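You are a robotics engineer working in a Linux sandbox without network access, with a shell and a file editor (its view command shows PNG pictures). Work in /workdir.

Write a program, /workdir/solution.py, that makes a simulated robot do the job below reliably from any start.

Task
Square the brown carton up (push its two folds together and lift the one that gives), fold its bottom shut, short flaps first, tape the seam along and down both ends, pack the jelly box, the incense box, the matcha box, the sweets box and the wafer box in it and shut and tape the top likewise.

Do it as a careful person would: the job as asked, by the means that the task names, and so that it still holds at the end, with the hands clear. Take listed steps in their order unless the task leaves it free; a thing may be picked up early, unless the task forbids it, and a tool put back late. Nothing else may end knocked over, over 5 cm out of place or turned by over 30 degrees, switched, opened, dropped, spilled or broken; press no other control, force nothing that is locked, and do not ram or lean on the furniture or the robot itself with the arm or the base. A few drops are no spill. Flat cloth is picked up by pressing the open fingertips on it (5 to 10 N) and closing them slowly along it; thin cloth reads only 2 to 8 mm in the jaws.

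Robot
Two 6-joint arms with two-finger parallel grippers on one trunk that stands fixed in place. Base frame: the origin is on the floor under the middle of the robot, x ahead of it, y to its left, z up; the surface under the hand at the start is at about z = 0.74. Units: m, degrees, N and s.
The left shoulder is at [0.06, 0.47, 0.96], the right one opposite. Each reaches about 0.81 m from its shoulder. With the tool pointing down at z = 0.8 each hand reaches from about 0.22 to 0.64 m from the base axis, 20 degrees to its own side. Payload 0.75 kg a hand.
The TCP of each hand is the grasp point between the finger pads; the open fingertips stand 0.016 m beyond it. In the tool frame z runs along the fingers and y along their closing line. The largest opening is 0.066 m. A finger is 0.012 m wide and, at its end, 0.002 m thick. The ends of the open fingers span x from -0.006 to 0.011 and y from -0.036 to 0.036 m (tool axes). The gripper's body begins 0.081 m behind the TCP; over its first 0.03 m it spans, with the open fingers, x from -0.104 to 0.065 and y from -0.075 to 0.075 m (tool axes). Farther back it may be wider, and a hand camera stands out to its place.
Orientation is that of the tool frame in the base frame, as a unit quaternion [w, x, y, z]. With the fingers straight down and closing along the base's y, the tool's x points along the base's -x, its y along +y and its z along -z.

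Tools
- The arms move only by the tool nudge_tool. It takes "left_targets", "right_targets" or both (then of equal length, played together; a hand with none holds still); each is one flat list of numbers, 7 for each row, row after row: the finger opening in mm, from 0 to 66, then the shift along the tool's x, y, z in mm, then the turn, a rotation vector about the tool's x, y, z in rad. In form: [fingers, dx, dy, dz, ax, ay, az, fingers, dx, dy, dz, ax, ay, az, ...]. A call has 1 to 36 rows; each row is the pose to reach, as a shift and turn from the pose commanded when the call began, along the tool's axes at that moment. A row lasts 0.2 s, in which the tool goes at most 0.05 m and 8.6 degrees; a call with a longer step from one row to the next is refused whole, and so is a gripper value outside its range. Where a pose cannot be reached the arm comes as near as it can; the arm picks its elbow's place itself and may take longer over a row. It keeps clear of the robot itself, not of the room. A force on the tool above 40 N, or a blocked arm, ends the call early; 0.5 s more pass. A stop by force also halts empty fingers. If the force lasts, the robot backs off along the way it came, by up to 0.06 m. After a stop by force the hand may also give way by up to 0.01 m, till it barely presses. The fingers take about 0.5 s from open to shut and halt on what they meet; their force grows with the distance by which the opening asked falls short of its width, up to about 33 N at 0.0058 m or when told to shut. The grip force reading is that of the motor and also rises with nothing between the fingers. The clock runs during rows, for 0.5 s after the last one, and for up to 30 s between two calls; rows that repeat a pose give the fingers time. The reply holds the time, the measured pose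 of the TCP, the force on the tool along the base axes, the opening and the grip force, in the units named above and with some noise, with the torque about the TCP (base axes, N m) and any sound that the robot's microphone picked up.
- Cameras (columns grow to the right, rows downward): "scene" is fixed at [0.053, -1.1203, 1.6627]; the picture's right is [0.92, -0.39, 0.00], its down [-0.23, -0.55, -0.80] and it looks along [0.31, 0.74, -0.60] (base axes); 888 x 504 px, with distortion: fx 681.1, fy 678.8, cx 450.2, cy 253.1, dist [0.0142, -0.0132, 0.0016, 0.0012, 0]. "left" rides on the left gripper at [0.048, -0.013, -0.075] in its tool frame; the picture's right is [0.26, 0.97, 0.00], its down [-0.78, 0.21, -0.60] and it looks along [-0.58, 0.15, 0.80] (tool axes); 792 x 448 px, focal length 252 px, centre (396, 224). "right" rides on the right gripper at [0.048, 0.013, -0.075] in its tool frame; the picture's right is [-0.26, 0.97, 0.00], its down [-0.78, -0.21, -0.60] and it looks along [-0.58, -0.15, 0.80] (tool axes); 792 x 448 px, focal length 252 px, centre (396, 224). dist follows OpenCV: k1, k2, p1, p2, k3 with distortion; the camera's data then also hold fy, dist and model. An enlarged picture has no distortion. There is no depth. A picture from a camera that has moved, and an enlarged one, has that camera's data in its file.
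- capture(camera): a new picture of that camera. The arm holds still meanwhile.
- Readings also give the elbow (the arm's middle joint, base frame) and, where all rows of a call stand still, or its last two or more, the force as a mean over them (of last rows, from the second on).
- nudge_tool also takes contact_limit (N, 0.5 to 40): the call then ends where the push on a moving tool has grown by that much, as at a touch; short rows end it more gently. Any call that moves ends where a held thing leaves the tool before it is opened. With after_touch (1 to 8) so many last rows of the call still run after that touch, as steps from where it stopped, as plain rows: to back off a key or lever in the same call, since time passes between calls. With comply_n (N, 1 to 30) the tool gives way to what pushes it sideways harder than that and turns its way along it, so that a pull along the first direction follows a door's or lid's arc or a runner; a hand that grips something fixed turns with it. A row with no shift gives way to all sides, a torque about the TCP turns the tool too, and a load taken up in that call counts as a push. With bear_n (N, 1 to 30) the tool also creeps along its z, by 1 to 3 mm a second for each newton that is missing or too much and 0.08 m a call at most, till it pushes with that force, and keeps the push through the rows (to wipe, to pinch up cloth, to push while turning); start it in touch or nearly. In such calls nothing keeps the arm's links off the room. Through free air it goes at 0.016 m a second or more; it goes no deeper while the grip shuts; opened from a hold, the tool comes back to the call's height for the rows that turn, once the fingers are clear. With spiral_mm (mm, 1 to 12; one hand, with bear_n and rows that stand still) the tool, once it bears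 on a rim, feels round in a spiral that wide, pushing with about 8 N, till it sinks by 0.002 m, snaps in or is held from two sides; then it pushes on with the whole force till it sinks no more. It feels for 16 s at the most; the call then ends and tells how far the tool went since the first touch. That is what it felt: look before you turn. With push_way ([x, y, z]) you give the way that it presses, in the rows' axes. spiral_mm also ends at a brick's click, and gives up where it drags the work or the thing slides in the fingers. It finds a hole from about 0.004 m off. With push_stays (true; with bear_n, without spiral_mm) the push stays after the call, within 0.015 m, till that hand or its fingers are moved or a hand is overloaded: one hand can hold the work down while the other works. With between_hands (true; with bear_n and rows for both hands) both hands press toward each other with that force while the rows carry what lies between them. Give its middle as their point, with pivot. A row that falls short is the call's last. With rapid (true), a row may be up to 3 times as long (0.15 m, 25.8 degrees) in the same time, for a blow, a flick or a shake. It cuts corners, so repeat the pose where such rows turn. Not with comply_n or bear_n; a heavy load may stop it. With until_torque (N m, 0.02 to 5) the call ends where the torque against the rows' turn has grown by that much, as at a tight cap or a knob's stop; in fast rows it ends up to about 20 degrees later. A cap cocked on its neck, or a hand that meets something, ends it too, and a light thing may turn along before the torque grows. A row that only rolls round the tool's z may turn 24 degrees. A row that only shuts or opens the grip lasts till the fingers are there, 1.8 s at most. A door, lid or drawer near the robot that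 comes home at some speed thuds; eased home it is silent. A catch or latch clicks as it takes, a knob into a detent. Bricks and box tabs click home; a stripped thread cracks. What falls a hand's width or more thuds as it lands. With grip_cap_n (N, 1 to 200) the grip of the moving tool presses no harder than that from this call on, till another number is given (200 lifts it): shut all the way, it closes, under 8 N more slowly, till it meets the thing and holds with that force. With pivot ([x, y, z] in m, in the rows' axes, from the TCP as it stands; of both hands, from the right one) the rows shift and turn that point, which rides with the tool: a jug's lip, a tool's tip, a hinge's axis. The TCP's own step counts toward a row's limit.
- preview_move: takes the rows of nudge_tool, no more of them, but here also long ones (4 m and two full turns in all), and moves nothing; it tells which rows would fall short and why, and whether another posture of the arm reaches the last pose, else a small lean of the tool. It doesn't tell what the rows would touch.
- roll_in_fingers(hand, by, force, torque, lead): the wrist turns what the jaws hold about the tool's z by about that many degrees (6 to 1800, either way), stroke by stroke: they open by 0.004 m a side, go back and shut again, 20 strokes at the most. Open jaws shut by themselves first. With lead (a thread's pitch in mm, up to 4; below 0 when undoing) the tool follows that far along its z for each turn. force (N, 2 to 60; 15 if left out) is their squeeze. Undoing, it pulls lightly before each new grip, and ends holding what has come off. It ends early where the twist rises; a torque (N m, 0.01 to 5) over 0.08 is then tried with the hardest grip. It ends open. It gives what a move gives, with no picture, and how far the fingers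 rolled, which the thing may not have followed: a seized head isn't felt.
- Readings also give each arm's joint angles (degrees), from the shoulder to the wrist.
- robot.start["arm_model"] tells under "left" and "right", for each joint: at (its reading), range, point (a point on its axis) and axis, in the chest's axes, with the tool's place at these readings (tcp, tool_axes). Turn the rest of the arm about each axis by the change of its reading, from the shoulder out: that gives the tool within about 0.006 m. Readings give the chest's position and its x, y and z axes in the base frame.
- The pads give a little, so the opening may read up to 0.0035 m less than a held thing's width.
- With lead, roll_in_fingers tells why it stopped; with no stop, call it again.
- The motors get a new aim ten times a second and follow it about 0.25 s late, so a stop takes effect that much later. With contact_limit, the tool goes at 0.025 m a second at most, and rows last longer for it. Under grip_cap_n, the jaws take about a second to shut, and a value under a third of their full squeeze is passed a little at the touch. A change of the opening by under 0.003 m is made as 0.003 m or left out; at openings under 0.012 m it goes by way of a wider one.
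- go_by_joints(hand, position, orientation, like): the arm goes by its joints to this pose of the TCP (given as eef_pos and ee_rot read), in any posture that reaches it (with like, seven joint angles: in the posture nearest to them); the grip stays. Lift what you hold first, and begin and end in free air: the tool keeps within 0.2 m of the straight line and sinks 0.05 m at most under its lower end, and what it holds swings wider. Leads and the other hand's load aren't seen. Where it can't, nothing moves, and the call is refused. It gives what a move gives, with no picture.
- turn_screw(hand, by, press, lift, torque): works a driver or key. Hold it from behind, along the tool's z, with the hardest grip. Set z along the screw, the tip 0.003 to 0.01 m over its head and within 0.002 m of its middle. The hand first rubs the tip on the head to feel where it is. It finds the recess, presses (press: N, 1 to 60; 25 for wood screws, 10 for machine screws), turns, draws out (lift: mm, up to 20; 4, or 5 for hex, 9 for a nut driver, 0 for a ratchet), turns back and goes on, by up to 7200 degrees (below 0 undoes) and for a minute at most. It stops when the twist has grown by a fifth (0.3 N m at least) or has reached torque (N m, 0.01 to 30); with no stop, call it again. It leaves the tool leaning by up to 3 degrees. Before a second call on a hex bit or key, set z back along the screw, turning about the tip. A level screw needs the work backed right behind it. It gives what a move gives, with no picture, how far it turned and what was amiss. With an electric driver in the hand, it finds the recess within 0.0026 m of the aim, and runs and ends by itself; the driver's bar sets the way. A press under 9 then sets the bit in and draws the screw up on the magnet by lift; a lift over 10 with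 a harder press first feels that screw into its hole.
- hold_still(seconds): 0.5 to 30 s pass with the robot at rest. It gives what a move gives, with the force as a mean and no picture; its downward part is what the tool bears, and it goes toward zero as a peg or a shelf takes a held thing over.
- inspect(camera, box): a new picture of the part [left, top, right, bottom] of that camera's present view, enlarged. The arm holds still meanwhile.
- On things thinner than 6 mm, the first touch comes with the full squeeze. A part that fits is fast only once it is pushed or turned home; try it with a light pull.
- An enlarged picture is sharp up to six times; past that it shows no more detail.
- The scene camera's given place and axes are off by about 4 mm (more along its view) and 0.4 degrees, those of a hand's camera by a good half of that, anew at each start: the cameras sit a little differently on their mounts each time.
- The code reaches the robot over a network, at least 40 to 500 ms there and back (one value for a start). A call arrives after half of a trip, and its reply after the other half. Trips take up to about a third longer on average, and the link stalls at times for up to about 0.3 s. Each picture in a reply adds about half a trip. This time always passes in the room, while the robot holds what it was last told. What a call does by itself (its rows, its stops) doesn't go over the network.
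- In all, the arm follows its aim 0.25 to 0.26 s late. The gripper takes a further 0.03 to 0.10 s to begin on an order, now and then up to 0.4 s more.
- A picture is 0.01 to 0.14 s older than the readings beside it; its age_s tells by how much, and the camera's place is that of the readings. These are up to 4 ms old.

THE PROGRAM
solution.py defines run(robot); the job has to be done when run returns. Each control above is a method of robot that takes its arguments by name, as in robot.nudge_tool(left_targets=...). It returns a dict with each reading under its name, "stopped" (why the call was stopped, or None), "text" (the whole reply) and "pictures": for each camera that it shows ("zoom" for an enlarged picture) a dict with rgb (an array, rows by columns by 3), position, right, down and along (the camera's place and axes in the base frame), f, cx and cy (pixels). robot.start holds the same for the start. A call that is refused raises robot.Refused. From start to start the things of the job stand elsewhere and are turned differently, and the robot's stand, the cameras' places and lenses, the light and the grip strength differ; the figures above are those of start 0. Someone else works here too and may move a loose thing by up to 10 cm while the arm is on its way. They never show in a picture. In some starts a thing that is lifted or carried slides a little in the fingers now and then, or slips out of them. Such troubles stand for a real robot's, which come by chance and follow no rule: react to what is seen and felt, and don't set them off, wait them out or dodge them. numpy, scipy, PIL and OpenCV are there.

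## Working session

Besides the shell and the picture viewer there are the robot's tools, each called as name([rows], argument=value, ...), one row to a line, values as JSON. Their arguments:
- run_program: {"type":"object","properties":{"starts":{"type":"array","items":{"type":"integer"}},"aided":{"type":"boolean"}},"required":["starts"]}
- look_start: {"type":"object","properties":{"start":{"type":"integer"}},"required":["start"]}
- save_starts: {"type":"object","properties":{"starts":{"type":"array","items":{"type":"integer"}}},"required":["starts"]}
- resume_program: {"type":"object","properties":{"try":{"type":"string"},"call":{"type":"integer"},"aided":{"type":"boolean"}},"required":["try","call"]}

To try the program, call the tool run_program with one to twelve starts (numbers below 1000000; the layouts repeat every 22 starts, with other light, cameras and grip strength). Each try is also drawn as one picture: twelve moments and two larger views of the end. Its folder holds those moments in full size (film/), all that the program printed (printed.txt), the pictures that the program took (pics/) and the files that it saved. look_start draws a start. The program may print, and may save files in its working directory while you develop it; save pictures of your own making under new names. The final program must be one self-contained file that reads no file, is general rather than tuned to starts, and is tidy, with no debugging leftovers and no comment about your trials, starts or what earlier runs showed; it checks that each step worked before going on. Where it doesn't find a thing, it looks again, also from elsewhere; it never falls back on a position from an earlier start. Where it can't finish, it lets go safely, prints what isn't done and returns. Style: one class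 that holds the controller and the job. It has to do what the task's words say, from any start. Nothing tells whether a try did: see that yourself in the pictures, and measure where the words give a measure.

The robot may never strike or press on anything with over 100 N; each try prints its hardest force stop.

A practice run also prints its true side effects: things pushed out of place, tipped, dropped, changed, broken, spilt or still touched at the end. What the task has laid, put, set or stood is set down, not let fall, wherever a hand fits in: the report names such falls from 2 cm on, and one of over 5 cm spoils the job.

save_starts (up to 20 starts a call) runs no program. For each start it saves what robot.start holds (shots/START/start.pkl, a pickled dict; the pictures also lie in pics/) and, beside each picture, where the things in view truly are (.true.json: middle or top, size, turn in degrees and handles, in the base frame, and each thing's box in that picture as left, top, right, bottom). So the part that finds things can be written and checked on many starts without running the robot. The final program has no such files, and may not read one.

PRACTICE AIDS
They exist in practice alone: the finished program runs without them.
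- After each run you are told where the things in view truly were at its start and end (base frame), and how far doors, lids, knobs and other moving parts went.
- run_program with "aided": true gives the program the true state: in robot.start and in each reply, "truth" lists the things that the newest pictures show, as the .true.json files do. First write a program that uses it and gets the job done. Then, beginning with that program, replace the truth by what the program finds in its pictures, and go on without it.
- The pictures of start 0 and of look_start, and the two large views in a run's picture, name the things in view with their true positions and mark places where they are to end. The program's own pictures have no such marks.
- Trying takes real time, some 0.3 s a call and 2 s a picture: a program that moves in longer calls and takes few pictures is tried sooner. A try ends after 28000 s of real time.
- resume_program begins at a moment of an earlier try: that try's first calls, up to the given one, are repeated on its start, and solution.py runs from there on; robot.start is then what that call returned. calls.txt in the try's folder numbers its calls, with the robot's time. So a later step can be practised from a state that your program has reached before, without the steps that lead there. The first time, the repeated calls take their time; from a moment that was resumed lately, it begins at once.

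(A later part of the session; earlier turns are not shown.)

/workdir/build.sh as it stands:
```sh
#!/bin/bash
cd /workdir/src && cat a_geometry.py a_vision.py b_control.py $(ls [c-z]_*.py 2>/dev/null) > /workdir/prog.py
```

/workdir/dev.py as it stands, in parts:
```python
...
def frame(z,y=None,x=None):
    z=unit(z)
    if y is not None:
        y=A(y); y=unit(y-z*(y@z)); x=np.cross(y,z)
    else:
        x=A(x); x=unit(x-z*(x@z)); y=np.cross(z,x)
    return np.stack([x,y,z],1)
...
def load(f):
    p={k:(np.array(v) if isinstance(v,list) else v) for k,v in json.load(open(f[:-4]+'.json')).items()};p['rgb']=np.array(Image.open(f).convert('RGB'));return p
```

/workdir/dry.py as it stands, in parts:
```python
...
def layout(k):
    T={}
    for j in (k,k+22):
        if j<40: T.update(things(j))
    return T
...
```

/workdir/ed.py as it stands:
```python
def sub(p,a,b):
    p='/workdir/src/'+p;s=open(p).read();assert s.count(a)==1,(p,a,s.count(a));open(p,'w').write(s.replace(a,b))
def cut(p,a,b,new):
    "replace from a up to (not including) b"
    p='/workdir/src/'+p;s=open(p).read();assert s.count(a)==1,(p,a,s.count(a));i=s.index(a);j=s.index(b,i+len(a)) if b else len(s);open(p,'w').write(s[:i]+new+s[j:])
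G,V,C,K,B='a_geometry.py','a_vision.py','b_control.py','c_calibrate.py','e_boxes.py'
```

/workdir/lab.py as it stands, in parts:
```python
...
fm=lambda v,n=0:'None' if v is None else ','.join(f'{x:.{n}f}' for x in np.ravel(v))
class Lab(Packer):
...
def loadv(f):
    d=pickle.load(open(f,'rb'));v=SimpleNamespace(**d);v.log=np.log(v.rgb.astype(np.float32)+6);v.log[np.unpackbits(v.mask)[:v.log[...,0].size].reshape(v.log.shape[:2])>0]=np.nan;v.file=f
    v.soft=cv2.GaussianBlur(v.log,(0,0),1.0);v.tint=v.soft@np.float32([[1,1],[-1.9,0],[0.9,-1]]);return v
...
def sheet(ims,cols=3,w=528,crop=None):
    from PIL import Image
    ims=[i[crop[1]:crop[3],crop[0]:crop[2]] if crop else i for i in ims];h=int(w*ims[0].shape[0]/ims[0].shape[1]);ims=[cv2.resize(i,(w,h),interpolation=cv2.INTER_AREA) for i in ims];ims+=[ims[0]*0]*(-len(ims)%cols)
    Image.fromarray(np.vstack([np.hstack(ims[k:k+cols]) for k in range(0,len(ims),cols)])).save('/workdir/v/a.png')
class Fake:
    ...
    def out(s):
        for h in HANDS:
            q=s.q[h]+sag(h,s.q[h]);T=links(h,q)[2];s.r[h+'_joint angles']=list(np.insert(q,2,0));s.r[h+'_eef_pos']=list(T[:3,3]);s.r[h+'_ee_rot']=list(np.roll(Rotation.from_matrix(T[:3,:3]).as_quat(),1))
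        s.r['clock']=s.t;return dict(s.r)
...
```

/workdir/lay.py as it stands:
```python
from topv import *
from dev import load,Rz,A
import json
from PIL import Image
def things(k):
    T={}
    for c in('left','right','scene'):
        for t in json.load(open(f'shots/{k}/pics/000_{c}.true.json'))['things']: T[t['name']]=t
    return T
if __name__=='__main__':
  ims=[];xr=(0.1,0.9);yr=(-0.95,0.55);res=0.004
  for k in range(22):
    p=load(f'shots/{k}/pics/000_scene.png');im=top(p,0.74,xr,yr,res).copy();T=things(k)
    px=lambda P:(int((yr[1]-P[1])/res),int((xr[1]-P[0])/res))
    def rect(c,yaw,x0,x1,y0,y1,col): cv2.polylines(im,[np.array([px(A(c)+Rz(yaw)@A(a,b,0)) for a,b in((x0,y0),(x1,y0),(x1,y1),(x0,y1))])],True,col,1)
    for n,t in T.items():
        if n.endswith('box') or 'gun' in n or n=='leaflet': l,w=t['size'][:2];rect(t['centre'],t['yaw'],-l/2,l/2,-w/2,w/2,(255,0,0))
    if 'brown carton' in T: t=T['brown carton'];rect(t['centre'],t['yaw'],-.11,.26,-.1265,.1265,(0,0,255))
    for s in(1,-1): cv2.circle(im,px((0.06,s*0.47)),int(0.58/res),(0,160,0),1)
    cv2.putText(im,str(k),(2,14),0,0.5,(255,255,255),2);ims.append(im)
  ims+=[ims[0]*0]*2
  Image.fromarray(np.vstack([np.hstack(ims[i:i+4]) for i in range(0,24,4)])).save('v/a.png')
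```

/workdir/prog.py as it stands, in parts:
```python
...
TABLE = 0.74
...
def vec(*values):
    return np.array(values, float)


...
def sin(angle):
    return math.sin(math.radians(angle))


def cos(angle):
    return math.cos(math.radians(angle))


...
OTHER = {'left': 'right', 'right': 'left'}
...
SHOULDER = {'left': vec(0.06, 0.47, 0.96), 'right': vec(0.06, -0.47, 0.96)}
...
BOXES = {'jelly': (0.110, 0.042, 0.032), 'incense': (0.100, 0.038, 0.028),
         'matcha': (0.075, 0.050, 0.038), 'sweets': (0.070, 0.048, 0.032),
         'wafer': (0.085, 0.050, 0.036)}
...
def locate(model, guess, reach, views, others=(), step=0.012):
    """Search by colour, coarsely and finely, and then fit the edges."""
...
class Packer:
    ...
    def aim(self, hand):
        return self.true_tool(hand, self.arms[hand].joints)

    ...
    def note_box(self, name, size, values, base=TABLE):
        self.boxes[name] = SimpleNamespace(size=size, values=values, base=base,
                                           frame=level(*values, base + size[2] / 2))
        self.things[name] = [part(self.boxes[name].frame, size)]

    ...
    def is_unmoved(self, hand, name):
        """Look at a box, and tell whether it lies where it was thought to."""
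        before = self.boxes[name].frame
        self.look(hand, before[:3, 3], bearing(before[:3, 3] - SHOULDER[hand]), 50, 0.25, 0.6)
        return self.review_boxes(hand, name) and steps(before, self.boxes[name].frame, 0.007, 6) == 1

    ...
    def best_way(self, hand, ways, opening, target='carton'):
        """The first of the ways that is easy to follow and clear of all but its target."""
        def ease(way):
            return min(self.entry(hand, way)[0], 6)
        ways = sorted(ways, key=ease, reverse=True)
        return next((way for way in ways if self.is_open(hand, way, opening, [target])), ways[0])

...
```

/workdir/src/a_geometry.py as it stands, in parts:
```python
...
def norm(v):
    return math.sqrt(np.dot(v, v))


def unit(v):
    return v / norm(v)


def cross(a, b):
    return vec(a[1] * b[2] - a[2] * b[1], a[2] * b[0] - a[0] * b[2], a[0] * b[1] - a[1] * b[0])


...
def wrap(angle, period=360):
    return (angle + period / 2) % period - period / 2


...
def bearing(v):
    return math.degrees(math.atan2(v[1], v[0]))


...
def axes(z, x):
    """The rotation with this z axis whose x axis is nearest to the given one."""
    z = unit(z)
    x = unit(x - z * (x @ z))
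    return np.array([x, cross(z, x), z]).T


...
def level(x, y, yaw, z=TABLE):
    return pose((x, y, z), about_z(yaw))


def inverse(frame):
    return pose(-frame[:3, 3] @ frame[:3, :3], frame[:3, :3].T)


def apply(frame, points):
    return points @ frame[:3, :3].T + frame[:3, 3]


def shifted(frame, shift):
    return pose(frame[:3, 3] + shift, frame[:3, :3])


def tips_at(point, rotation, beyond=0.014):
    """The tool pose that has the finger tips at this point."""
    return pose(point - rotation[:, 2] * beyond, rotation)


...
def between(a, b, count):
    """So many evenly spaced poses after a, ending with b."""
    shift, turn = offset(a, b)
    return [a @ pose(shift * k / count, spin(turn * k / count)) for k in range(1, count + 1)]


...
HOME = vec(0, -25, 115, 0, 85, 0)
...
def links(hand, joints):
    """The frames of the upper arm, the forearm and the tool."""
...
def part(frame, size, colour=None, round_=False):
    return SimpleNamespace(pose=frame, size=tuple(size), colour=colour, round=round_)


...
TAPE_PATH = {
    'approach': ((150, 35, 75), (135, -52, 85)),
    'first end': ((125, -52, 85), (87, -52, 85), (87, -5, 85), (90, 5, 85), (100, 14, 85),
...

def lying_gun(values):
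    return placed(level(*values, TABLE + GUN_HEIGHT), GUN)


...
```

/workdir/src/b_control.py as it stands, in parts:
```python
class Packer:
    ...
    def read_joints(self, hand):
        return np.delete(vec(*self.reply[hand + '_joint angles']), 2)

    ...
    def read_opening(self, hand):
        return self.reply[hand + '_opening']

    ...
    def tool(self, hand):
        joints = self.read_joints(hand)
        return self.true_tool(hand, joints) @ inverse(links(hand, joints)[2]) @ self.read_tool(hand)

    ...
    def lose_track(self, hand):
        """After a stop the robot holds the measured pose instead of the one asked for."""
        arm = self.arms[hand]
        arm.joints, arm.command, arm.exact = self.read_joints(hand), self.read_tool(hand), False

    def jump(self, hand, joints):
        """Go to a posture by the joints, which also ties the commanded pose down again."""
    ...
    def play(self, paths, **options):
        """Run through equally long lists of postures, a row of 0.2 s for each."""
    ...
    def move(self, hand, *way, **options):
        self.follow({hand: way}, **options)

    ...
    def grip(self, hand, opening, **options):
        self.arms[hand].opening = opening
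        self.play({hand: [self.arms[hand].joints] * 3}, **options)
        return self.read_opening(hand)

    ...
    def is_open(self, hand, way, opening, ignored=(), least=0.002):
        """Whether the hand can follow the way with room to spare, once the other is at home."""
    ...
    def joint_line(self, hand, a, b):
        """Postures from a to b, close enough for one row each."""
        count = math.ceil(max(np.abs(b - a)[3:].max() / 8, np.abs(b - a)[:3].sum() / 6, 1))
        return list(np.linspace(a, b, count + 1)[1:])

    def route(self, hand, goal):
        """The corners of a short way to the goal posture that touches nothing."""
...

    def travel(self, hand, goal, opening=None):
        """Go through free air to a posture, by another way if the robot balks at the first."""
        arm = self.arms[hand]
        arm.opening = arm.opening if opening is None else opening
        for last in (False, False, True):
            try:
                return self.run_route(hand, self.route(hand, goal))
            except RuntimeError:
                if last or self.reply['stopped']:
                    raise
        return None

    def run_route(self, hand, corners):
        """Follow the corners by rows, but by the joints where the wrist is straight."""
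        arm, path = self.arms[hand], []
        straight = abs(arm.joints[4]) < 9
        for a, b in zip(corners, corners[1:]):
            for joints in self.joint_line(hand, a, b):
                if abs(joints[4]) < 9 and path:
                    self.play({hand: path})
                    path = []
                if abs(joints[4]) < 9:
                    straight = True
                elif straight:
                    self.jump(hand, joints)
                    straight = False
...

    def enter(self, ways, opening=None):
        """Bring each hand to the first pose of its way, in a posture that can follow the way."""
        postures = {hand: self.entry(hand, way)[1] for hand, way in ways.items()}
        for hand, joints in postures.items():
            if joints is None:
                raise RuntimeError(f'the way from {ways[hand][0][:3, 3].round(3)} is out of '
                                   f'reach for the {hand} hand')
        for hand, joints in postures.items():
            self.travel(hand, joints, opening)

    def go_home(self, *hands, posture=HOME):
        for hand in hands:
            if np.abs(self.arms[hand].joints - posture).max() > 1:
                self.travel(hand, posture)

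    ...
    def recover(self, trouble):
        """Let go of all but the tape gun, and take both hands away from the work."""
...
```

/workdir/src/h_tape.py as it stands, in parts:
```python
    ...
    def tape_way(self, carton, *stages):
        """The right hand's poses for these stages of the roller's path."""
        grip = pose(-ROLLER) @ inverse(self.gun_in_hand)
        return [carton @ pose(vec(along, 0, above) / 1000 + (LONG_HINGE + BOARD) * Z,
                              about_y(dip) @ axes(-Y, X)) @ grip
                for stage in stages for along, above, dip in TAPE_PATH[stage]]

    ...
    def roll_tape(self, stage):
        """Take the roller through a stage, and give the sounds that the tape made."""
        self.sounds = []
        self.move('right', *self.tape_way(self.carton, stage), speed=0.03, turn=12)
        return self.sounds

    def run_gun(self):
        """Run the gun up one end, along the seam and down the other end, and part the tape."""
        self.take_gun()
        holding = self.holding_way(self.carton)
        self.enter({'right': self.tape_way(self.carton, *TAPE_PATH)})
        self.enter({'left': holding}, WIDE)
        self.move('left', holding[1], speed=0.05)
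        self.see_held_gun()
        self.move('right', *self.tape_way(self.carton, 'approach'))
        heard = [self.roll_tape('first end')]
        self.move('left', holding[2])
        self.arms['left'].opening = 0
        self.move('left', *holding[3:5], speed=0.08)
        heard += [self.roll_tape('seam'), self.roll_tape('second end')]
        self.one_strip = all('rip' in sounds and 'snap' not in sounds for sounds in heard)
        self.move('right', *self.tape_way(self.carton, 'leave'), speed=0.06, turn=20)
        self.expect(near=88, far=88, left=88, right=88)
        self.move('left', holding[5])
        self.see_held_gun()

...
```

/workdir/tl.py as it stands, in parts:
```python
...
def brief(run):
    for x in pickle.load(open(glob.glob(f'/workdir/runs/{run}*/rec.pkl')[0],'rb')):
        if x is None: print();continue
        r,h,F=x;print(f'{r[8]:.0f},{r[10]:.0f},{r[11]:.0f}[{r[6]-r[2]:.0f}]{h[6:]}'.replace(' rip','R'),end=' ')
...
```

resume_program(try="078_start1", call=537, aided=true)

```text
start 1: the program ran to its end; ended at 1571 s after 108 calls; force stops 0; side effects: gift carton back top is still touched; gift gun is still touched; picture: runs/084_start1/film.png
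truly, at the start (base frame, m): jelly box middle [0.301, 0.047, 0.756], turned -133.0 degrees; brown carton inside top [0.488, -0.286, 0.818], turned -90.0 degrees; incense box middle [0.416, -0.061, 0.754], turned -78.0 degrees; matcha box middle [0.611, -0.101, 0.759], turned 85.0 degrees; sweets box middle [0.289, -0.074, 0.756], turned -9.0 degrees; wafer box middle [0.509, 0.037, 0.758], turned 106.0 degrees; brown carton back bottom flap middle [0.443, -0.436, 0.751], turned to 0.0 degrees (shut 90.0, open 0.0); brown carton back wall middle [0.532, -0.436, 0.751], turned to 178.0 degrees (shut 90.0, open 0.0); brown carton front bottom flap middle [0.444, -0.286, 0.742], turned to 0.0 degrees (shut 90.0, open 0.0); brown carton left bottom flap middle [0.448, -0.251, 0.748], turned to 0.0 degrees (shut 90.0, open 0.0); brown carton right bottom flap middle [0.447, -0.471, 0.744], turned to -0.0 degrees (shut 90.0, open 0.0); brown carton left wall middle [0.533, -0.251, 0.748], turned to 2.0 degrees (shut 90.0, open 0.0); brown carton right wall middle [0.532, -0.472, 0.744], turned to 2.0 degrees (shut 90.0, open 0.0); brown carton back top flap middle [0.621, -0.437, 0.751], turned to 0.0 degrees (shut 90.0, open 0.0); brown carton front top flap middle [0.622, -0.287, 0.742], turned to 0.0 degrees (shut 90.0, open 0.0); brown carton left top flap middle [0.618, -0.252, 0.748], turned to 0.0 degrees (shut 90.0, open 0.0)
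truly, at the end (base frame, m): brown carton middle [0.339, -0.205, 0.796], turned 140.0 degrees; matcha box middle [0.448, -0.205, 0.768], turned 50.0 degrees; sweets box middle [0.384, -0.148, 0.793], turned 51.0 degrees; brown carton back top flap middle [0.413, -0.114, 0.844], turned to 90.3 degrees (shut 90.0, open 0.0); brown carton right top flap middle [0.332, -0.097, 0.841], turned to 90.0 degrees (shut 90.0, open 0.0); brown carton back wall middle [0.437, -0.086, 0.792], turned to 90.4 degrees (shut 90.0, open 0.0); red tape gun middle [0.215, -0.004, 0.891], turned -39.0 degrees; brown carton front top flap middle [0.364, -0.174, 0.846], turned to 89.5 degrees (shut 90.0, open 0.0); brown carton right wall middle [0.302, -0.074, 0.794], turned to 89.6 degrees (shut 90.0, open 0.0); brown carton left top flap middle [0.445, -0.192, 0.841], turned to 90.0 degrees (shut 90.0, open 0.0); brown carton left wall middle [0.474, -0.217, 0.794], turned to 89.6 degrees (shut 90.0, open 0.0)
truly, parts that move: brown carton back bottom flap turns from 90 (shut) to 0 (open) degrees: 0 at the start, 0 to 0 on the way, 0 at the end; brown carton back wall turns from 90 (shut) to 0 (open) degrees: 178 at the start, 90.4 to 178 on the way, 90.4 at the end; brown carton front bottom flap turns from 90 (shut) to 0 (open) degrees: 0 at the start, 0 to 88.4 on the way, 88.4 at the end; brown carton left bottom flap turns from 90 (shut) to 0 (open) degrees: 0 at the start, 0 to 0 on the way, 0 at the end; brown carton right bottom flap turns from 90 (shut) to 0 (open) degrees: -0 at the start, -0 to -0 on the way, -0 at the end; brown carton left wall turns from 90 (shut) to 0 (open) degrees: 2 at the start, 2 to 89.6 on the way, 89.6 at the end; brown carton right wall turns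 from 90 (shut) to 0 (open) degrees: 2 at the start, 2 to 89.6 on the way, 89.6 at the end; brown carton back top flap turns from 90 (shut) to 0 (open) degrees: 0 at the start, 0 to 90.3 on the way, 90.3 at the end
SystemError | troubles 0 cpu 7
```

```bash
cd /workdir; grep -v '^  File\|^    \|Traceback' runs/084*/log.txt | cut -c1-120;python3 -c "
from tl import *
brief('084');r=[x for x in pickle.load(open('runs/084_start1/rec.pkl','rb')) if x];print([f'{x[0][9]:.0f}/{x[0][12]:.0f}' for x in r[::5]])"
```

```text
rows l  -0,0,-1,-0,0,-0
rows r  0,-0,-0,-1,-0,1
rows l cross 0,0,0,-0,0,0
rows r  1,-0,-0,-0,0,0
#553 true 384,-143,-40,90,53,88,52,87 err 2,2,0,-1,-3,1,4,4 score 300  
rows l  -1,0,-0,-0,1,0
rows l cross -0,0,-0,0,-0,0
rows l cross 0,0,0,-1,-0,1
rows l cross -0,0,-0,0,0,0
rows r cross 0,0,-0,-0,0,-0
rows r cross -0,-0,-0,-0,0,0
rows r cross 0,0,-0,-0,-0,0
rows r cross -0,-0,0,0,0,-0
rows l  -0,-0,-0,0,0,-1
rows r  -0,0,-0,-0,0,0
#585 see_held_gun H -23,3,-29 th 43.8 a 0.3 o 21.7 est -21,0,-29 43.5
rows r  0,0,0,-0,1,0
rows l  -0,-0,0,-0,0,0
#591 see_held_gun H -18,-1,-31 th 43.1 a 0.0 o 21.7 est -20,0,-30 43.0
[near call 593 t=1510]
   !599 heard: snap, rip
first end 52,-5,109,-27,34,6
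[top call 616 t=1537]
   !628 heard: snap, rip
seam 102,46,73,-77,89,38
   !643 heard: snap, rip
second end 100,42,83,-75,80,51
SystemError
127,-62,85[-9] 127,-61,83[-9] 127,-62,81[-8]R 127,-61,79[-7] 127,-62,77[-7] 127,-53,77[-10] snap,R 128,-42,76[-10]R 127,-30,77[-11] 126,-18,77[-10]R 126,-8,77[-11] 125,-2,78[-9] 120,3,80[-7] 118,6,79[-8] 119,6,76[-6] 119,7,73[-4]R 118,4,72[-2] 119,3,69[2] 119,4,66[1] 87,11,66[7]R 74,11,65[7]R 58,10,65[7] 
48,11,61[7]R 37,12,57[5]R 22,11,54[4] 10,11,50[3]R -4,11,47[2]R -16,12,43[1] -29,12,38[1]R -44,12,34[1] -58,11,28[1] -69,11,23[2] -82,13,17[1] -89,13,15[5] snap,R -97,12,12[8] -102,12,12[8] -114,9,13[7] 
-126,-9,18[-4] -131,-7,19[-6] -126,-15,19[-14] -127,-16,20[-12]R -126,-16,21[-12] -125,-19,22[-13] -125,-20,22[-11] -124,-25,23[-7]R -124,-31,23[-7] -125,-41,25[-9]R -125,-49,26[-10] -127,-57,28[-8] snap,R -127,-65,29[-9] -125,-71,30[-9]R ['-4/-0', '0/-0', '1/-0', '2/-0', '9/-1', '4/-1', '3/-1', '4/-1', '-0/1', '-2/4']
```

```bash
cd /workdir
python3 - <<'E'
from ed import *
cut(G,"    'approach': ((150","\n\ndef lying_gun","""    'approach': ((150, 35, 75), (135, -50, 85)),
    'start': ((125, -50, 85), (87, -50, 85), (87, -30, 85)),
    'first end': ((87, -5, 85), (90, 5, 85), (98, 13, 85), (100, 23, 83), (92, 16, 81), (88, 2, 79),
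                  (30, -2, 72)),
    'seam': ((-40, -8, 50), (-95, -14, 24), (-110, -18, 20), (-123, -16, 18)),
    'second end': ((-134, -3, 18), (-112, -1, 18), (-103, -3, 18), (-102, -30, 22)),
    'finish': ((-102, -52, 25),),
    'leave': ((-135, -55, 25), (-175, -45, 35), (-175, 50, 45), (-100, 125, 45))}
""")
H='h_tape.py'
sub(H,"        heard = [self.roll_tape('first end')]\n","        self.roll_tape('start')\n        heard = [self.roll_tape('first end')]\n")
sub(H,"        self.move('right', *self.tape_way(self.carton, 'leave')","        self.roll_tape('finish')\n        self.move('right', *self.tape_way(self.carton, 'leave')")
cut(C,"    def travel(","    def enter(",'''    def travel(self, hand, goal, opening=None):
        """Go through free air to a posture, by another way if the robot balks at the first."""
        arm = self.arms[hand]
        arm.opening = arm.opening if opening is None else opening
        try:
            self.run_route(hand, self.route(hand, goal))
        except RuntimeError:
            if self.reply['stopped']:
                raise
            for posture in (np.r_[HOME[:3], arm.joints[3:]], np.r_[HOME[:3], goal[3:]], goal):
                self.run_route(hand, self.route(hand, posture))
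        if not arm.load and abs(self.read_opening(hand) - arm.opening) > 0.004:
            self.grip(hand, arm.opening)

    def run_route(self, hand, corners):
        self.play({hand: [joints for a, b in zip(corners, corners[1:])
                          for joints in self.joint_line(hand, a, b)] + corners[-1:]})
        if np.abs(self.read_joints(hand) - corners[-1]).max() > 8:
            self.lose_track(hand)
            self.jump(hand, corners[-1])
        elif not self.arms[hand].exact:
            with contextlib.suppress(RuntimeError):
                self.jump(hand, corners[-1])

''')
E
./build.sh; ls runs/078_start4 | grep '^v01[0-6]\|^v009' | tr '\n' ' '; echo; ls runs/078_start3 | grep '^v01[56]\|^v020\|^v019' | tr '\n' ' '; python3 -c "
from lab import *
L=lambda k,n:loadv(glob.glob(f'runs/078_start{k}/v{n:04d}*')[0])
import os
def near(k,n): return loadv(min(glob.glob(f'runs/078_start{k}/v*'),key=lambda f:abs(int(os.path.basename(f)[1:5])-n)))
V=[near(4,97),near(4,157),near(4,162),near(4,168),near(3,159),near(3,162)];print([v.file[-14:] for v in V]);sheet([v.rgb for v in V],3,528)"
```

```text
v0095_left.pkl v0097_left.pkl v0099_left.pkl v0102_scene.pkl v0105_left.pkl v0107_left.pkl v0110_scene.pkl v0113_left.pkl v0115_left.pkl v0123_left.pkl v0125_left.pkl v0127_left.pkl v0130_scene.pkl v0133_left.pkl v0135_left.pkl v0143_left.pkl v0145_left.pkl v0147_left.pkl v0155_left.pkl v0158_right.pkl v0159_right.pkl v0163_right.pkl v0164_right.pkl v0167_scene.pkl 
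v0156_left.pkl v0158_left.pkl v0160_left.pkl v0163_scene.pkl v0166_left.pkl v0168_left.pkl v0190_left.pkl v0191_left.pkl v0193_left.pkl v0195_left.pkl v0198_scene.pkl v0201_left.pkl v0203_left.pkl v0205_left.pkl ['v0097_left.pkl', '0158_right.pkl', '0163_right.pkl', '0167_scene.pkl', 'v0158_left.pkl', '0163_scene.pkl']
```

View /workdir/v/a.png

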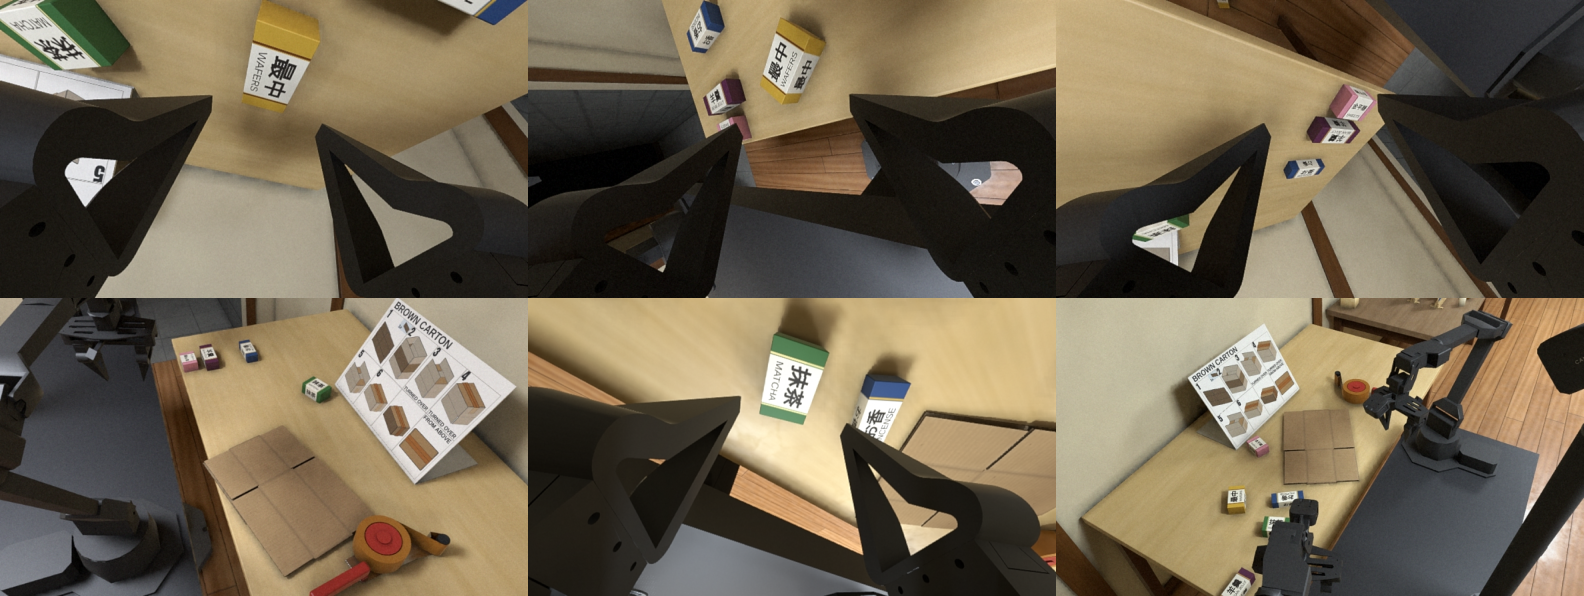

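```bash
cd /workdir; cat > bx.py <<'E'
"spot_box on logged close views"
from lab import *
def cases(runs):
    for r in runs:
        for f in sorted(glob.glob(f'runs/{r}/v*_[lr]*.pkl')):
            d=pickle.load(open(f,'rb'))
            for n in BOXES:
                t=d['truth'].get(n+' box')
                if n+' box' in d['now'] and t['tilt']==0 and abs(t['foot_top_z'][0]-TABLE)<.002:
                    l=apply(inverse(d['pose']),vec(*t['centre']))
                    if norm(l)<0.24 and abs(l[0]/l[2])<.35 and -.85<l[1]/l[2]<0: yield f,n,t,norm(l)
if __name__=='__main__':
    rng=np.random.default_rng(0);R=[]
    for f,n,t,dist in cases(sys.argv[1:]):
        v=loadv(f);g=vec(*t['centre'][:2],t['yaw']);oth=[part(level(*u['centre'][:2],u['yaw'],u['centre'][2]),u['size']) for k,u in v.truth.items() if k.endswith(' box') and k!=n+' box']
        o=locate(functools.partial(lying_box,n,BOXES[n]),g+rng.normal(0,1,3)*(.003,.003,2),(.036,.036,30),[v],oth);e=(o.values-g)*(1000,1000,1);R.append((o.score,o.tried,o.share))
        if not(o.score>.3 and o.tried>25 and o.share>.55) or np.abs(e).max()>9: print(f[9:-4],n,f'd{dist:.2f} sc {o.score:.2f} n {o.tried} sh {o.share:.2f} e',fm(e))
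    print(len(R),np.percentile(R,[5,50],axis=0))
E
python3 bx.py 078_start{1,2,3,4,5,6}
```

```text
start3/v0160_left matcha d0.15 sc 0.45 n 34 sh 0.47 e 2,-3,-1
start3/v0170_left matcha d0.15 sc 0.45 n 34 sh 0.50 e 2,-3,-1
start3/v0195_left matcha d0.15 sc 0.46 n 34 sh 0.50 e 2,-3,-1
start3/v0222_left matcha d0.15 sc 0.44 n 34 sh 0.47 e 2,-3,-0
start3/v0302_left sweets d0.23 sc 0.24 n 21 sh 0.95 e 5,-2,1
start4/v0099_left wafer d0.14 sc 0.62 n 62 sh 0.52 e 0,-0,-0
start4/v0107_left wafer d0.14 sc 0.68 n 61 sh 0.54 e 1,0,-0
start4/v0127_left wafer d0.14 sc 0.68 n 62 sh 0.55 e 1,0,-0
start5/v0164_left wafer d0.22 sc 0.45 n 62 sh 0.40 e 7,1,2
135 [[ 0.3955 34.      0.5462]
 [ 0.6154 40.      0.8333]]
```

```bash
cd /workdir; sed -n 140,150p runs/078_start5/calls.txt | tr '\n' ';'; echo; sed -n 203,210p runs/078_start3/calls.txt | tr '\n' ';'; echo; ls runs/078_start5 | grep '^v01[2-5]' | tr '\n' ' '; python3 -c "
from lab import *
print(links('left',vec(30,52,55,8,58,-47))[2].round(3),links('left',vec(56,54,46,-3,83,-100))[2][:3,3])
for f in sorted(glob.glob('runs/078_start5/v01[2-9]*')):
    d=pickle.load(open(f,'rb'));t=d['truth']['incense box'];print(f[-14:-4],fm(vec(*t['centre'])*1000),t['yaw'],t['tilt'],end=' | ')
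"; cat dry.py; cat runs/078_start5/printed.txt | cut -c1-400
```

```text
140 316.2 s nudge_tool;141 316.4 s capture;142 318.1 s nudge_tool;143 318.4 s capture;144 320.2 s nudge_tool;145 322.7 s nudge_tool;146 324.5 s nudge_tool;147 327.9 s nudge_tool;148 329.3 s nudge_tool;149 330.7 s nudge_tool;150 337.6 s nudge_tool;
203 564.6 s capture;204 566.4 s nudge_tool;205 566.6 s capture;206 568.3 s nudge_tool;207 570.6 s nudge_tool;208 573.0 s nudge_tool;209 575.1 s nudge_tool;210 576.7 s nudge_tool;
v0126_left.pkl v0128_left.pkl v0129_left.pkl v0138_left.pkl v0139_left.pkl v0141_left.pkl v0143_left.pkl v0153_scene.pkl v0156_left.pkl v0157_left.pkl [[-0.258  0.951  0.167  0.578]
 [ 0.927  0.293 -0.233  0.143]
 [-0.27   0.095 -0.958  0.819]
 [ 0.     0.     0.     1.   ]] [0.3833 0.0092 0.8368]
v0126_left 666,163,754 -92.0 0 | v0128_left 666,163,754 -92.0 0 | v0129_left 666,163,754 -92.0 0 | v0138_left 658,248,754 -84.0 0 | v0139_left 658,248,754 -84.0 0 | v0141_left 658,248,754 -84.0 0 | v0143_left 658,248,754 -84.0 0 | 0153_scene 626,202,754 -96.0 0 | v0156_left 626,202,754 -96.0 0 | v0157_left 626,202,754 -96.0 0 | v0161_left 621,197,754 -96.0 0 | v0162_left 621,197,754 -96.0 0 | v0164_left 621,197,754 -96.0 0 | v0165_left 621,197,754 -96.0 0 | v0169_left 625,203,754 -96.0 0 | v0170_left 625,203,754 -96.0 0 | v0172_left 625,203,754 -96.0 0 | v0173_left 625,203,754 -96.0 0 | v0177_left 619,196,754 -95.0 0 | v0178_left 619,196,754 -95.0 0 | v0180_left 619,196,754 -95.0 0 | v0181_left 619,196,754 -95.0 0 | v0185_left 618,193,754 -95.0 0 | v0186_left 618,193,754 -95.0 0 | from lab import *
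from lay import things
def layout(k):
    T={}
    for j in (k,k+22):
        if j<40: T.update(things(j))
    return T
class Dry(Packer):
    def __init__(s,k,d=(0,0)):
        super().__init__(Fake(k));s.T=T=layout(k);s.log=[]
        s.go_home(*HANDS)
        for n in BOXES: t=T[n+' box'];s.note_box(n,BOXES[n],vec(*np.add(t['centre'][:2],d),t['yaw']))
        f=s.find_flat([s.picture('scene')]) if 'brown carton' not in T else vec(*T['brown carton']['centre'][:2],T['brown carton']['yaw'])
        s.flats=[f];s.things['carton']=lying_carton(f)
        v=s.picture('scene');sc,card=search(standing_card, vec(0.72, -0.25, 0), (0.12, 0.33, 18), (0.01, 0.02, 6), [v]);s.things['card']=standing_card(card-(0.01,0,0))
    def review_boxes(s,h,n): return True
    def recover(s,t): raise t
    def check_hold(s,h,n): pass
    def shift_box(s,n,h,g,p):
        z=g[:3,2];s.log.append(f'{n[0]}{h[0].upper()}{np.degrees(np.arctan2(z[0],-z[2])):.0f}/{np.degrees(np.arcsin(z[1])):.0f}'+('' if p[1]>0.2 else '>'));super().shift_box(n,h,g,p)
    def sweep_box(s,n,h,w,p): s.log.append(f'{n[0]}{h[0].upper()}~{fm((p-s.boxes[n].values)*(1000,1000,1))}');super().sweep_box(n,h,w,p)
    def tug_box(s,n,h,g,p): s.log.append(f'{n[0]}{h[0].upper()}~tug{gtext(g)}:{norm(p)*1000:.0f}');super().tug_box(n,h,g,p)
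if __name__=='__main__':
  for k,d in itertools.product(map(int,sys.argv[1:]),((0.008,-0.008),(0.008,0.008))):
    t0=time.time();s=Dry(k,d)
    try: s.clear_boxes();e=''
    except RuntimeError as x: e=x
    print(k,*[x for x in s.log if x[-3:]!='0/0' and ('~' in x or '>' in x)],e,f'cpu {time.time()-t0:.0f} sim {s.robot.t:.0f}',flush=True)
Not done: setting the boxes aside, squaring the carton up, folding the bottom shut, taping the bottom, turning the carton over, packing the boxes, fol | troubles 4 cpu 35
```

```bash
cd /workdir
python3 - <<'E'
from dry import *
for k in range(22):
    T=layout(k);o=[]
    for n in BOXES:
        t=T.get(n+' box')
        if not t: continue
        c=vec(*t['centre']);D={h:norm((c-SHOULDER[h])[:2]) for h in HANDS};h=min(D,key=D.get)
        if D[h]>.575: o.append(f"{n[0]}({c[0]:.2f},{c[1]:.2f}) "+' '.join(f"{h[0]}{D[h]:.2f}/{abs(wrap(t['yaw']-bearing(c-SHOULDER[h]),180)):.0f}" for h in HANDS if D[h]<.78))
    print(k,' | '.join(o))
E
```

```text
0 i(0.49,0.07) l0.59/33 r0.69/61
1 m(0.61,-0.10) r0.66/51 | w(0.51,0.04) l0.62/30 r0.68/58
2 i(0.59,-0.16) r0.61/60
3 s(0.63,-0.25) r0.61/42 | w(0.54,-0.03) l0.69/9 r0.66/82
4 m(0.64,-0.07) r0.70/79 | s(0.50,-0.03) l0.67/7 r0.62/79 | w(0.60,0.13) l0.64/33
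5 i(0.67,0.16) l0.68/65 | w(0.53,0.04) l0.63/52 r0.69/38
6 i(0.57,0.14) l0.61/9 | m(0.51,0.03) l0.63/53 r0.68/35 | w(0.62,0.25) l0.60/64
7 m(0.60,-0.06) l0.76/44 r0.67/38 | w(0.56,0.11) l0.62/36 r0.76/49
8 m(0.62,0.04) l0.71/55 r0.75/45 | w(0.62,0.15) l0.64/54
9 i(0.44,-0.02) l0.62/78 r0.58/25 | m(0.62,-0.15) r0.65/88 | w(0.63,0.11) l0.67/34
10 i(0.54,0.04) l0.65/74 r0.70/17 | m(0.68,0.13) l0.71/45 | s(0.65,0.25) l0.63/64 | w(0.55,0.13) l0.60/32 r0.78/53
11 i(0.58,-0.09) l0.77/33 r0.65/64
12 m(0.46,0.04) l0.58/4 r0.65/85 | s(0.55,-0.03) l0.70/43 r0.66/50 | w(0.56,0.19) l0.58/44
13 m(0.62,-0.05) l0.76/16 r0.70/64 | w(0.68,0.13) l0.70/90
14 m(0.54,0.00) l0.67/47 r0.67/44 | w(0.63,0.10) l0.68/64
15 i(0.45,0.03) l0.59/64 r0.64/16 | s(0.53,0.07) l0.62/58 r0.72/33 | w(0.57,-0.06) l0.74/58 r0.66/27
16 m(0.63,0.08) l0.69/29
17 m(0.56,-0.02) l0.70/61 r0.68/25 | s(0.59,0.11) l0.65/52 | w(0.46,-0.05) l0.65/53 r0.58/27
18 m(0.53,-0.04) l0.70/48 r0.63/42 | w(0.61,-0.17) r0.63/39
19 s(0.47,0.06) l0.58/16 r0.67/81 | w(0.61,0.06) l0.69/28 r0.76/53
20 j(0.52,0.10) l0.58/68 r0.73/21 | s(0.43,0.02) l0.58/48 r0.61/28
21 i(0.49,0.03) l0.62/8 r0.66/86 | s(0.60,0.14) l0.63/16 | w(0.59,-0.09) l0.77/29 r0.66/69
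```

```bash
cd /workdir; cat > solution.py <<'E'
import sys;sys.path.insert(0,'/workdir')
from lab import *
def rake(s,hand,n,t,press,pull,inset=0.004):
    b=s.boxes[n];s.go_home(OTHER[hand]);s.is_unmoved(hand,n);b=s.boxes[n];out=unit((b.frame[:3,3]-SHOULDER[hand])*(1,1,0));h=b.size[2]
    o=min((h-0.011)/sin(t),0.05);loc=np.abs(out@b.frame[:3,:3])[:2]+1e-6;edge=(np.divide(b.size[:2],2)/loc).min()
    P=b.frame[:3,3]+Z*h/2+out*min(o*cos(t)-inset-0.006*loc.min()/loc.max()-edge,0.006);ways=[]
    for side in(1,-1):
        R=axes(out*sin(t)-Z*cos(t),side*cross(Z,out));T=tips_at(P-(out*cos(t)+Z*sin(t))*o/2-0.003*R[:,0],R,0.016)
        ways.append([shifted(T,.06*Z-.05*out),shifted(T,.015*Z-.008*out),shifted(T,-press*Z),shifted(T,-press*Z-pull*out),shifted(T,.06*Z-(pull+.02)*out)])
    w=s.best_way(hand,ways,o,n);print(n,'t',t,'o',round(o*1000),'open',s.is_open(hand,w,o,[n]),'P',fm((P-b.frame[:3,3])@out*1000));s.enter({hand:w},o);s.move(hand,w[1]);s.move(hand,w[2],speed=.04,hold=1)
    t0=s.now[n+' box']
    def show(): t=s.now[n+' box'];print('  box',fm((vec(*t['centre'])-t0['centre'])@out*1000),t['yaw'],'tilt',t['tilt'],'hand dz',fm((s.tool(hand)-s.aim(hand))[2,3]*1000),'dr',fm((s.tool(hand)-w[2])[:3,3]@out*1000))
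    show()
    for T in between(w[2],w[3],3): s.move(hand,T,speed=.04);show()
    s.move(hand,w[4]);s.note_box(n,b.size,vec(*s.now[n+' box']['centre'][:2],s.now[n+' box']['yaw']))
def run(robot):
    sys.stdout=open('log.txt','w',buffering=1);s=Lab(robot,'078_start4:found')
    for a in(('right','matcha',38,.003,.03),('right','matcha',38,.008,.03),('right','matcha',28,.005,.045),('left','wafer',38,.005,.045)):
        try: rake(s,*a)
        except RuntimeError as e: s.recover(e)
E
```

```text
(no output)
```

resume_program(try="078_start4", call=71, aided=true)

```text
start 4: the program ran to its end; ended at 307 s after 42 calls; force stops 0; side effects: none; picture: runs/085_start4/film.png
truly, at the start (base frame, m): brown carton middle [0.395, -0.304, 0.742], turned -76.0 degrees; jelly box middle [0.384, -0.029, 0.756], turned -133.0 degrees; brown carton inside top [0.352, -0.315, 0.818], turned -76.0 degrees; incense box middle [0.355, 0.124, 0.754], turned 8.0 degrees; matcha box middle [0.636, -0.069, 0.759], turned -66.0 degrees; sweets box middle [0.496, -0.035, 0.756], turned -56.0 degrees; wafer box middle [0.605, 0.129, 0.758], turned 1.0 degrees; brown carton left wall middle [0.386, -0.27, 0.748], turned to 2.0 degrees (shut 90.0, open 0.0); brown carton front top flap middle [0.481, -0.282, 0.742], turned to 0.0 degrees (shut 90.0, open 0.0); brown carton left top flap middle [0.469, -0.249, 0.748], turned to 0.0 degrees (shut 90.0, open 0.0); brown carton back wall middle [0.432, -0.449, 0.751], turned to 178.0 degrees (shut 90.0, open 0.0); brown carton back top flap middle [0.518, -0.427, 0.751], turned to 0.0 degrees (shut 90.0, open 0.0); brown carton front bottom flap middle [0.309, -0.326, 0.742], turned to 0.0 degrees (shut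 90.0, open 0.0); brown carton left bottom flap middle [0.304, -0.291, 0.748], turned to 0.0 degrees (shut 90.0, open 0.0); brown carton right wall middle [0.441, -0.483, 0.744], turned to 2.0 degrees (shut 90.0, open 0.0); brown carton back bottom flap middle [0.346, -0.471, 0.751], turned to 0.0 degrees (shut 90.0, open 0.0)
truly, at the end (base frame, m): brown carton middle [0.395, -0.304, 0.742], turned -76.0 degrees; jelly box middle [0.384, -0.029, 0.756], turned -133.0 degrees; brown carton inside top [0.352, -0.315, 0.818], turned -76.0 degrees; incense box middle [0.355, 0.124, 0.754], turned 8.0 degrees; matcha box middle [0.558, -0.121, 0.759], turned -65.0 degrees; sweets box middle [0.496, -0.035, 0.756], turned -56.0 degrees; wafer box middle [0.57, 0.151, 0.758], turned 1.0 degrees; brown carton back bottom flap middle [0.346, -0.471, 0.751], turned to 0.0 degrees (shut 90.0, open 0.0); brown carton right bottom flap middle [0.359, -0.504, 0.744], turned to -0.0 degrees (shut 90.0, open 0.0); brown carton back wall middle [0.432, -0.449, 0.751], turned to 178.0 degrees (shut 90.0, open 0.0); brown carton right wall middle [0.441, -0.483, 0.744], turned to 2.0 degrees (shut 90.0, open 0.0); brown carton front bottom flap middle [0.309, -0.326, 0.742], turned to 0.0 degrees (shut 90.0, open 0.0); brown carton left bottom flap middle [0.304, -0.291, 0.748], turned to 0.0 degrees (shut 90.0, open 0.0); brown carton left wall middle [0.386, -0.27, 0.748], turned to 2.0 degrees (shut 90.0, open 0.0); brown carton back top flap middle [0.518, -0.427, 0.751], turned to 0.0 degrees (shut 90.0, open 0.0); red tape gun middle [0.512, -0.605, 0.769], turned 10.0 degrees
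truly, parts that move: brown carton left wall turns from 90 (shut) to 0 (open) degrees: 2 at the start, 2 to 2 on the way, 2 at the end; brown carton front top flap turns from 90 (shut) to 0 (open) degrees: 0 at the start, 0 to 0 on the way, 0 at the end; brown carton left top flap turns from 90 (shut) to 0 (open) degrees: 0 at the start, 0 to 0 on the way, 0 at the end; brown carton back wall turns from 90 (shut) to 0 (open) degrees: 178 at the start, 178 to 178 on the way, 178 at the end; brown carton back top flap turns from 90 (shut) to 0 (open) degrees: 0 at the start, 0 to 0 on the way, 0 at the end; brown carton front bottom flap turns from 90 (shut) to 0 (open) degrees: 0 at the start, 0 to 0 on the way, 0 at the end; brown carton left bottom flap turns from 90 (shut) to 0 (open) degrees: 0 at the start, 0 to 0 on the way, 0 at the end; brown carton right wall turns from 90 (shut) to 0 (open) degrees: 2 at the start, 2 to 2 on the way, 2 at the end
```

```bash
cd /workdir; cut -c1-150 runs/085*/log.txt
```

```text
matcha t 38 o 44 open True P 4
  box 0 -66.0 tilt 0 hand dz 4 dr 1
  box -7 -67.0 tilt 0 hand dz 3 dr -7
  box -15 -66.0 tilt 0 hand dz 3 dr -17
  box -24 -66.0 tilt 0 hand dz 3 dr -28
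matcha t 38 o 44 open False P 4
  box 0 -66.0 tilt 0 hand dz 8 dr 4
  box -9 -66.0 tilt 0 hand dz 7 dr -6
  box -18 -66.0 tilt 0 hand dz 8 dr -15
  box -27 -66.0 tilt 0 hand dz 7 dr -25
matcha t 28 o 50 open True P 6
  box 0 -66.0 tilt 0 hand dz 5 dr 2
  box -13 -66.0 tilt 0 hand dz 5 dr -11
  box -27 -66.0 tilt 0 hand dz 5 dr -27
  box -40 -66.0 tilt 0 hand dz 5 dr -41
wafer t 38 o 41 open True P -22
  box 0 1.0 tilt 0 hand dz 4 dr 1
  box -14 1.0 tilt 0 hand dz 3 dr -13
  box -27 1.0 tilt 0 hand dz 3 dr -27
  box -40 1.0 tilt 0 hand dz 3 dr -42
```

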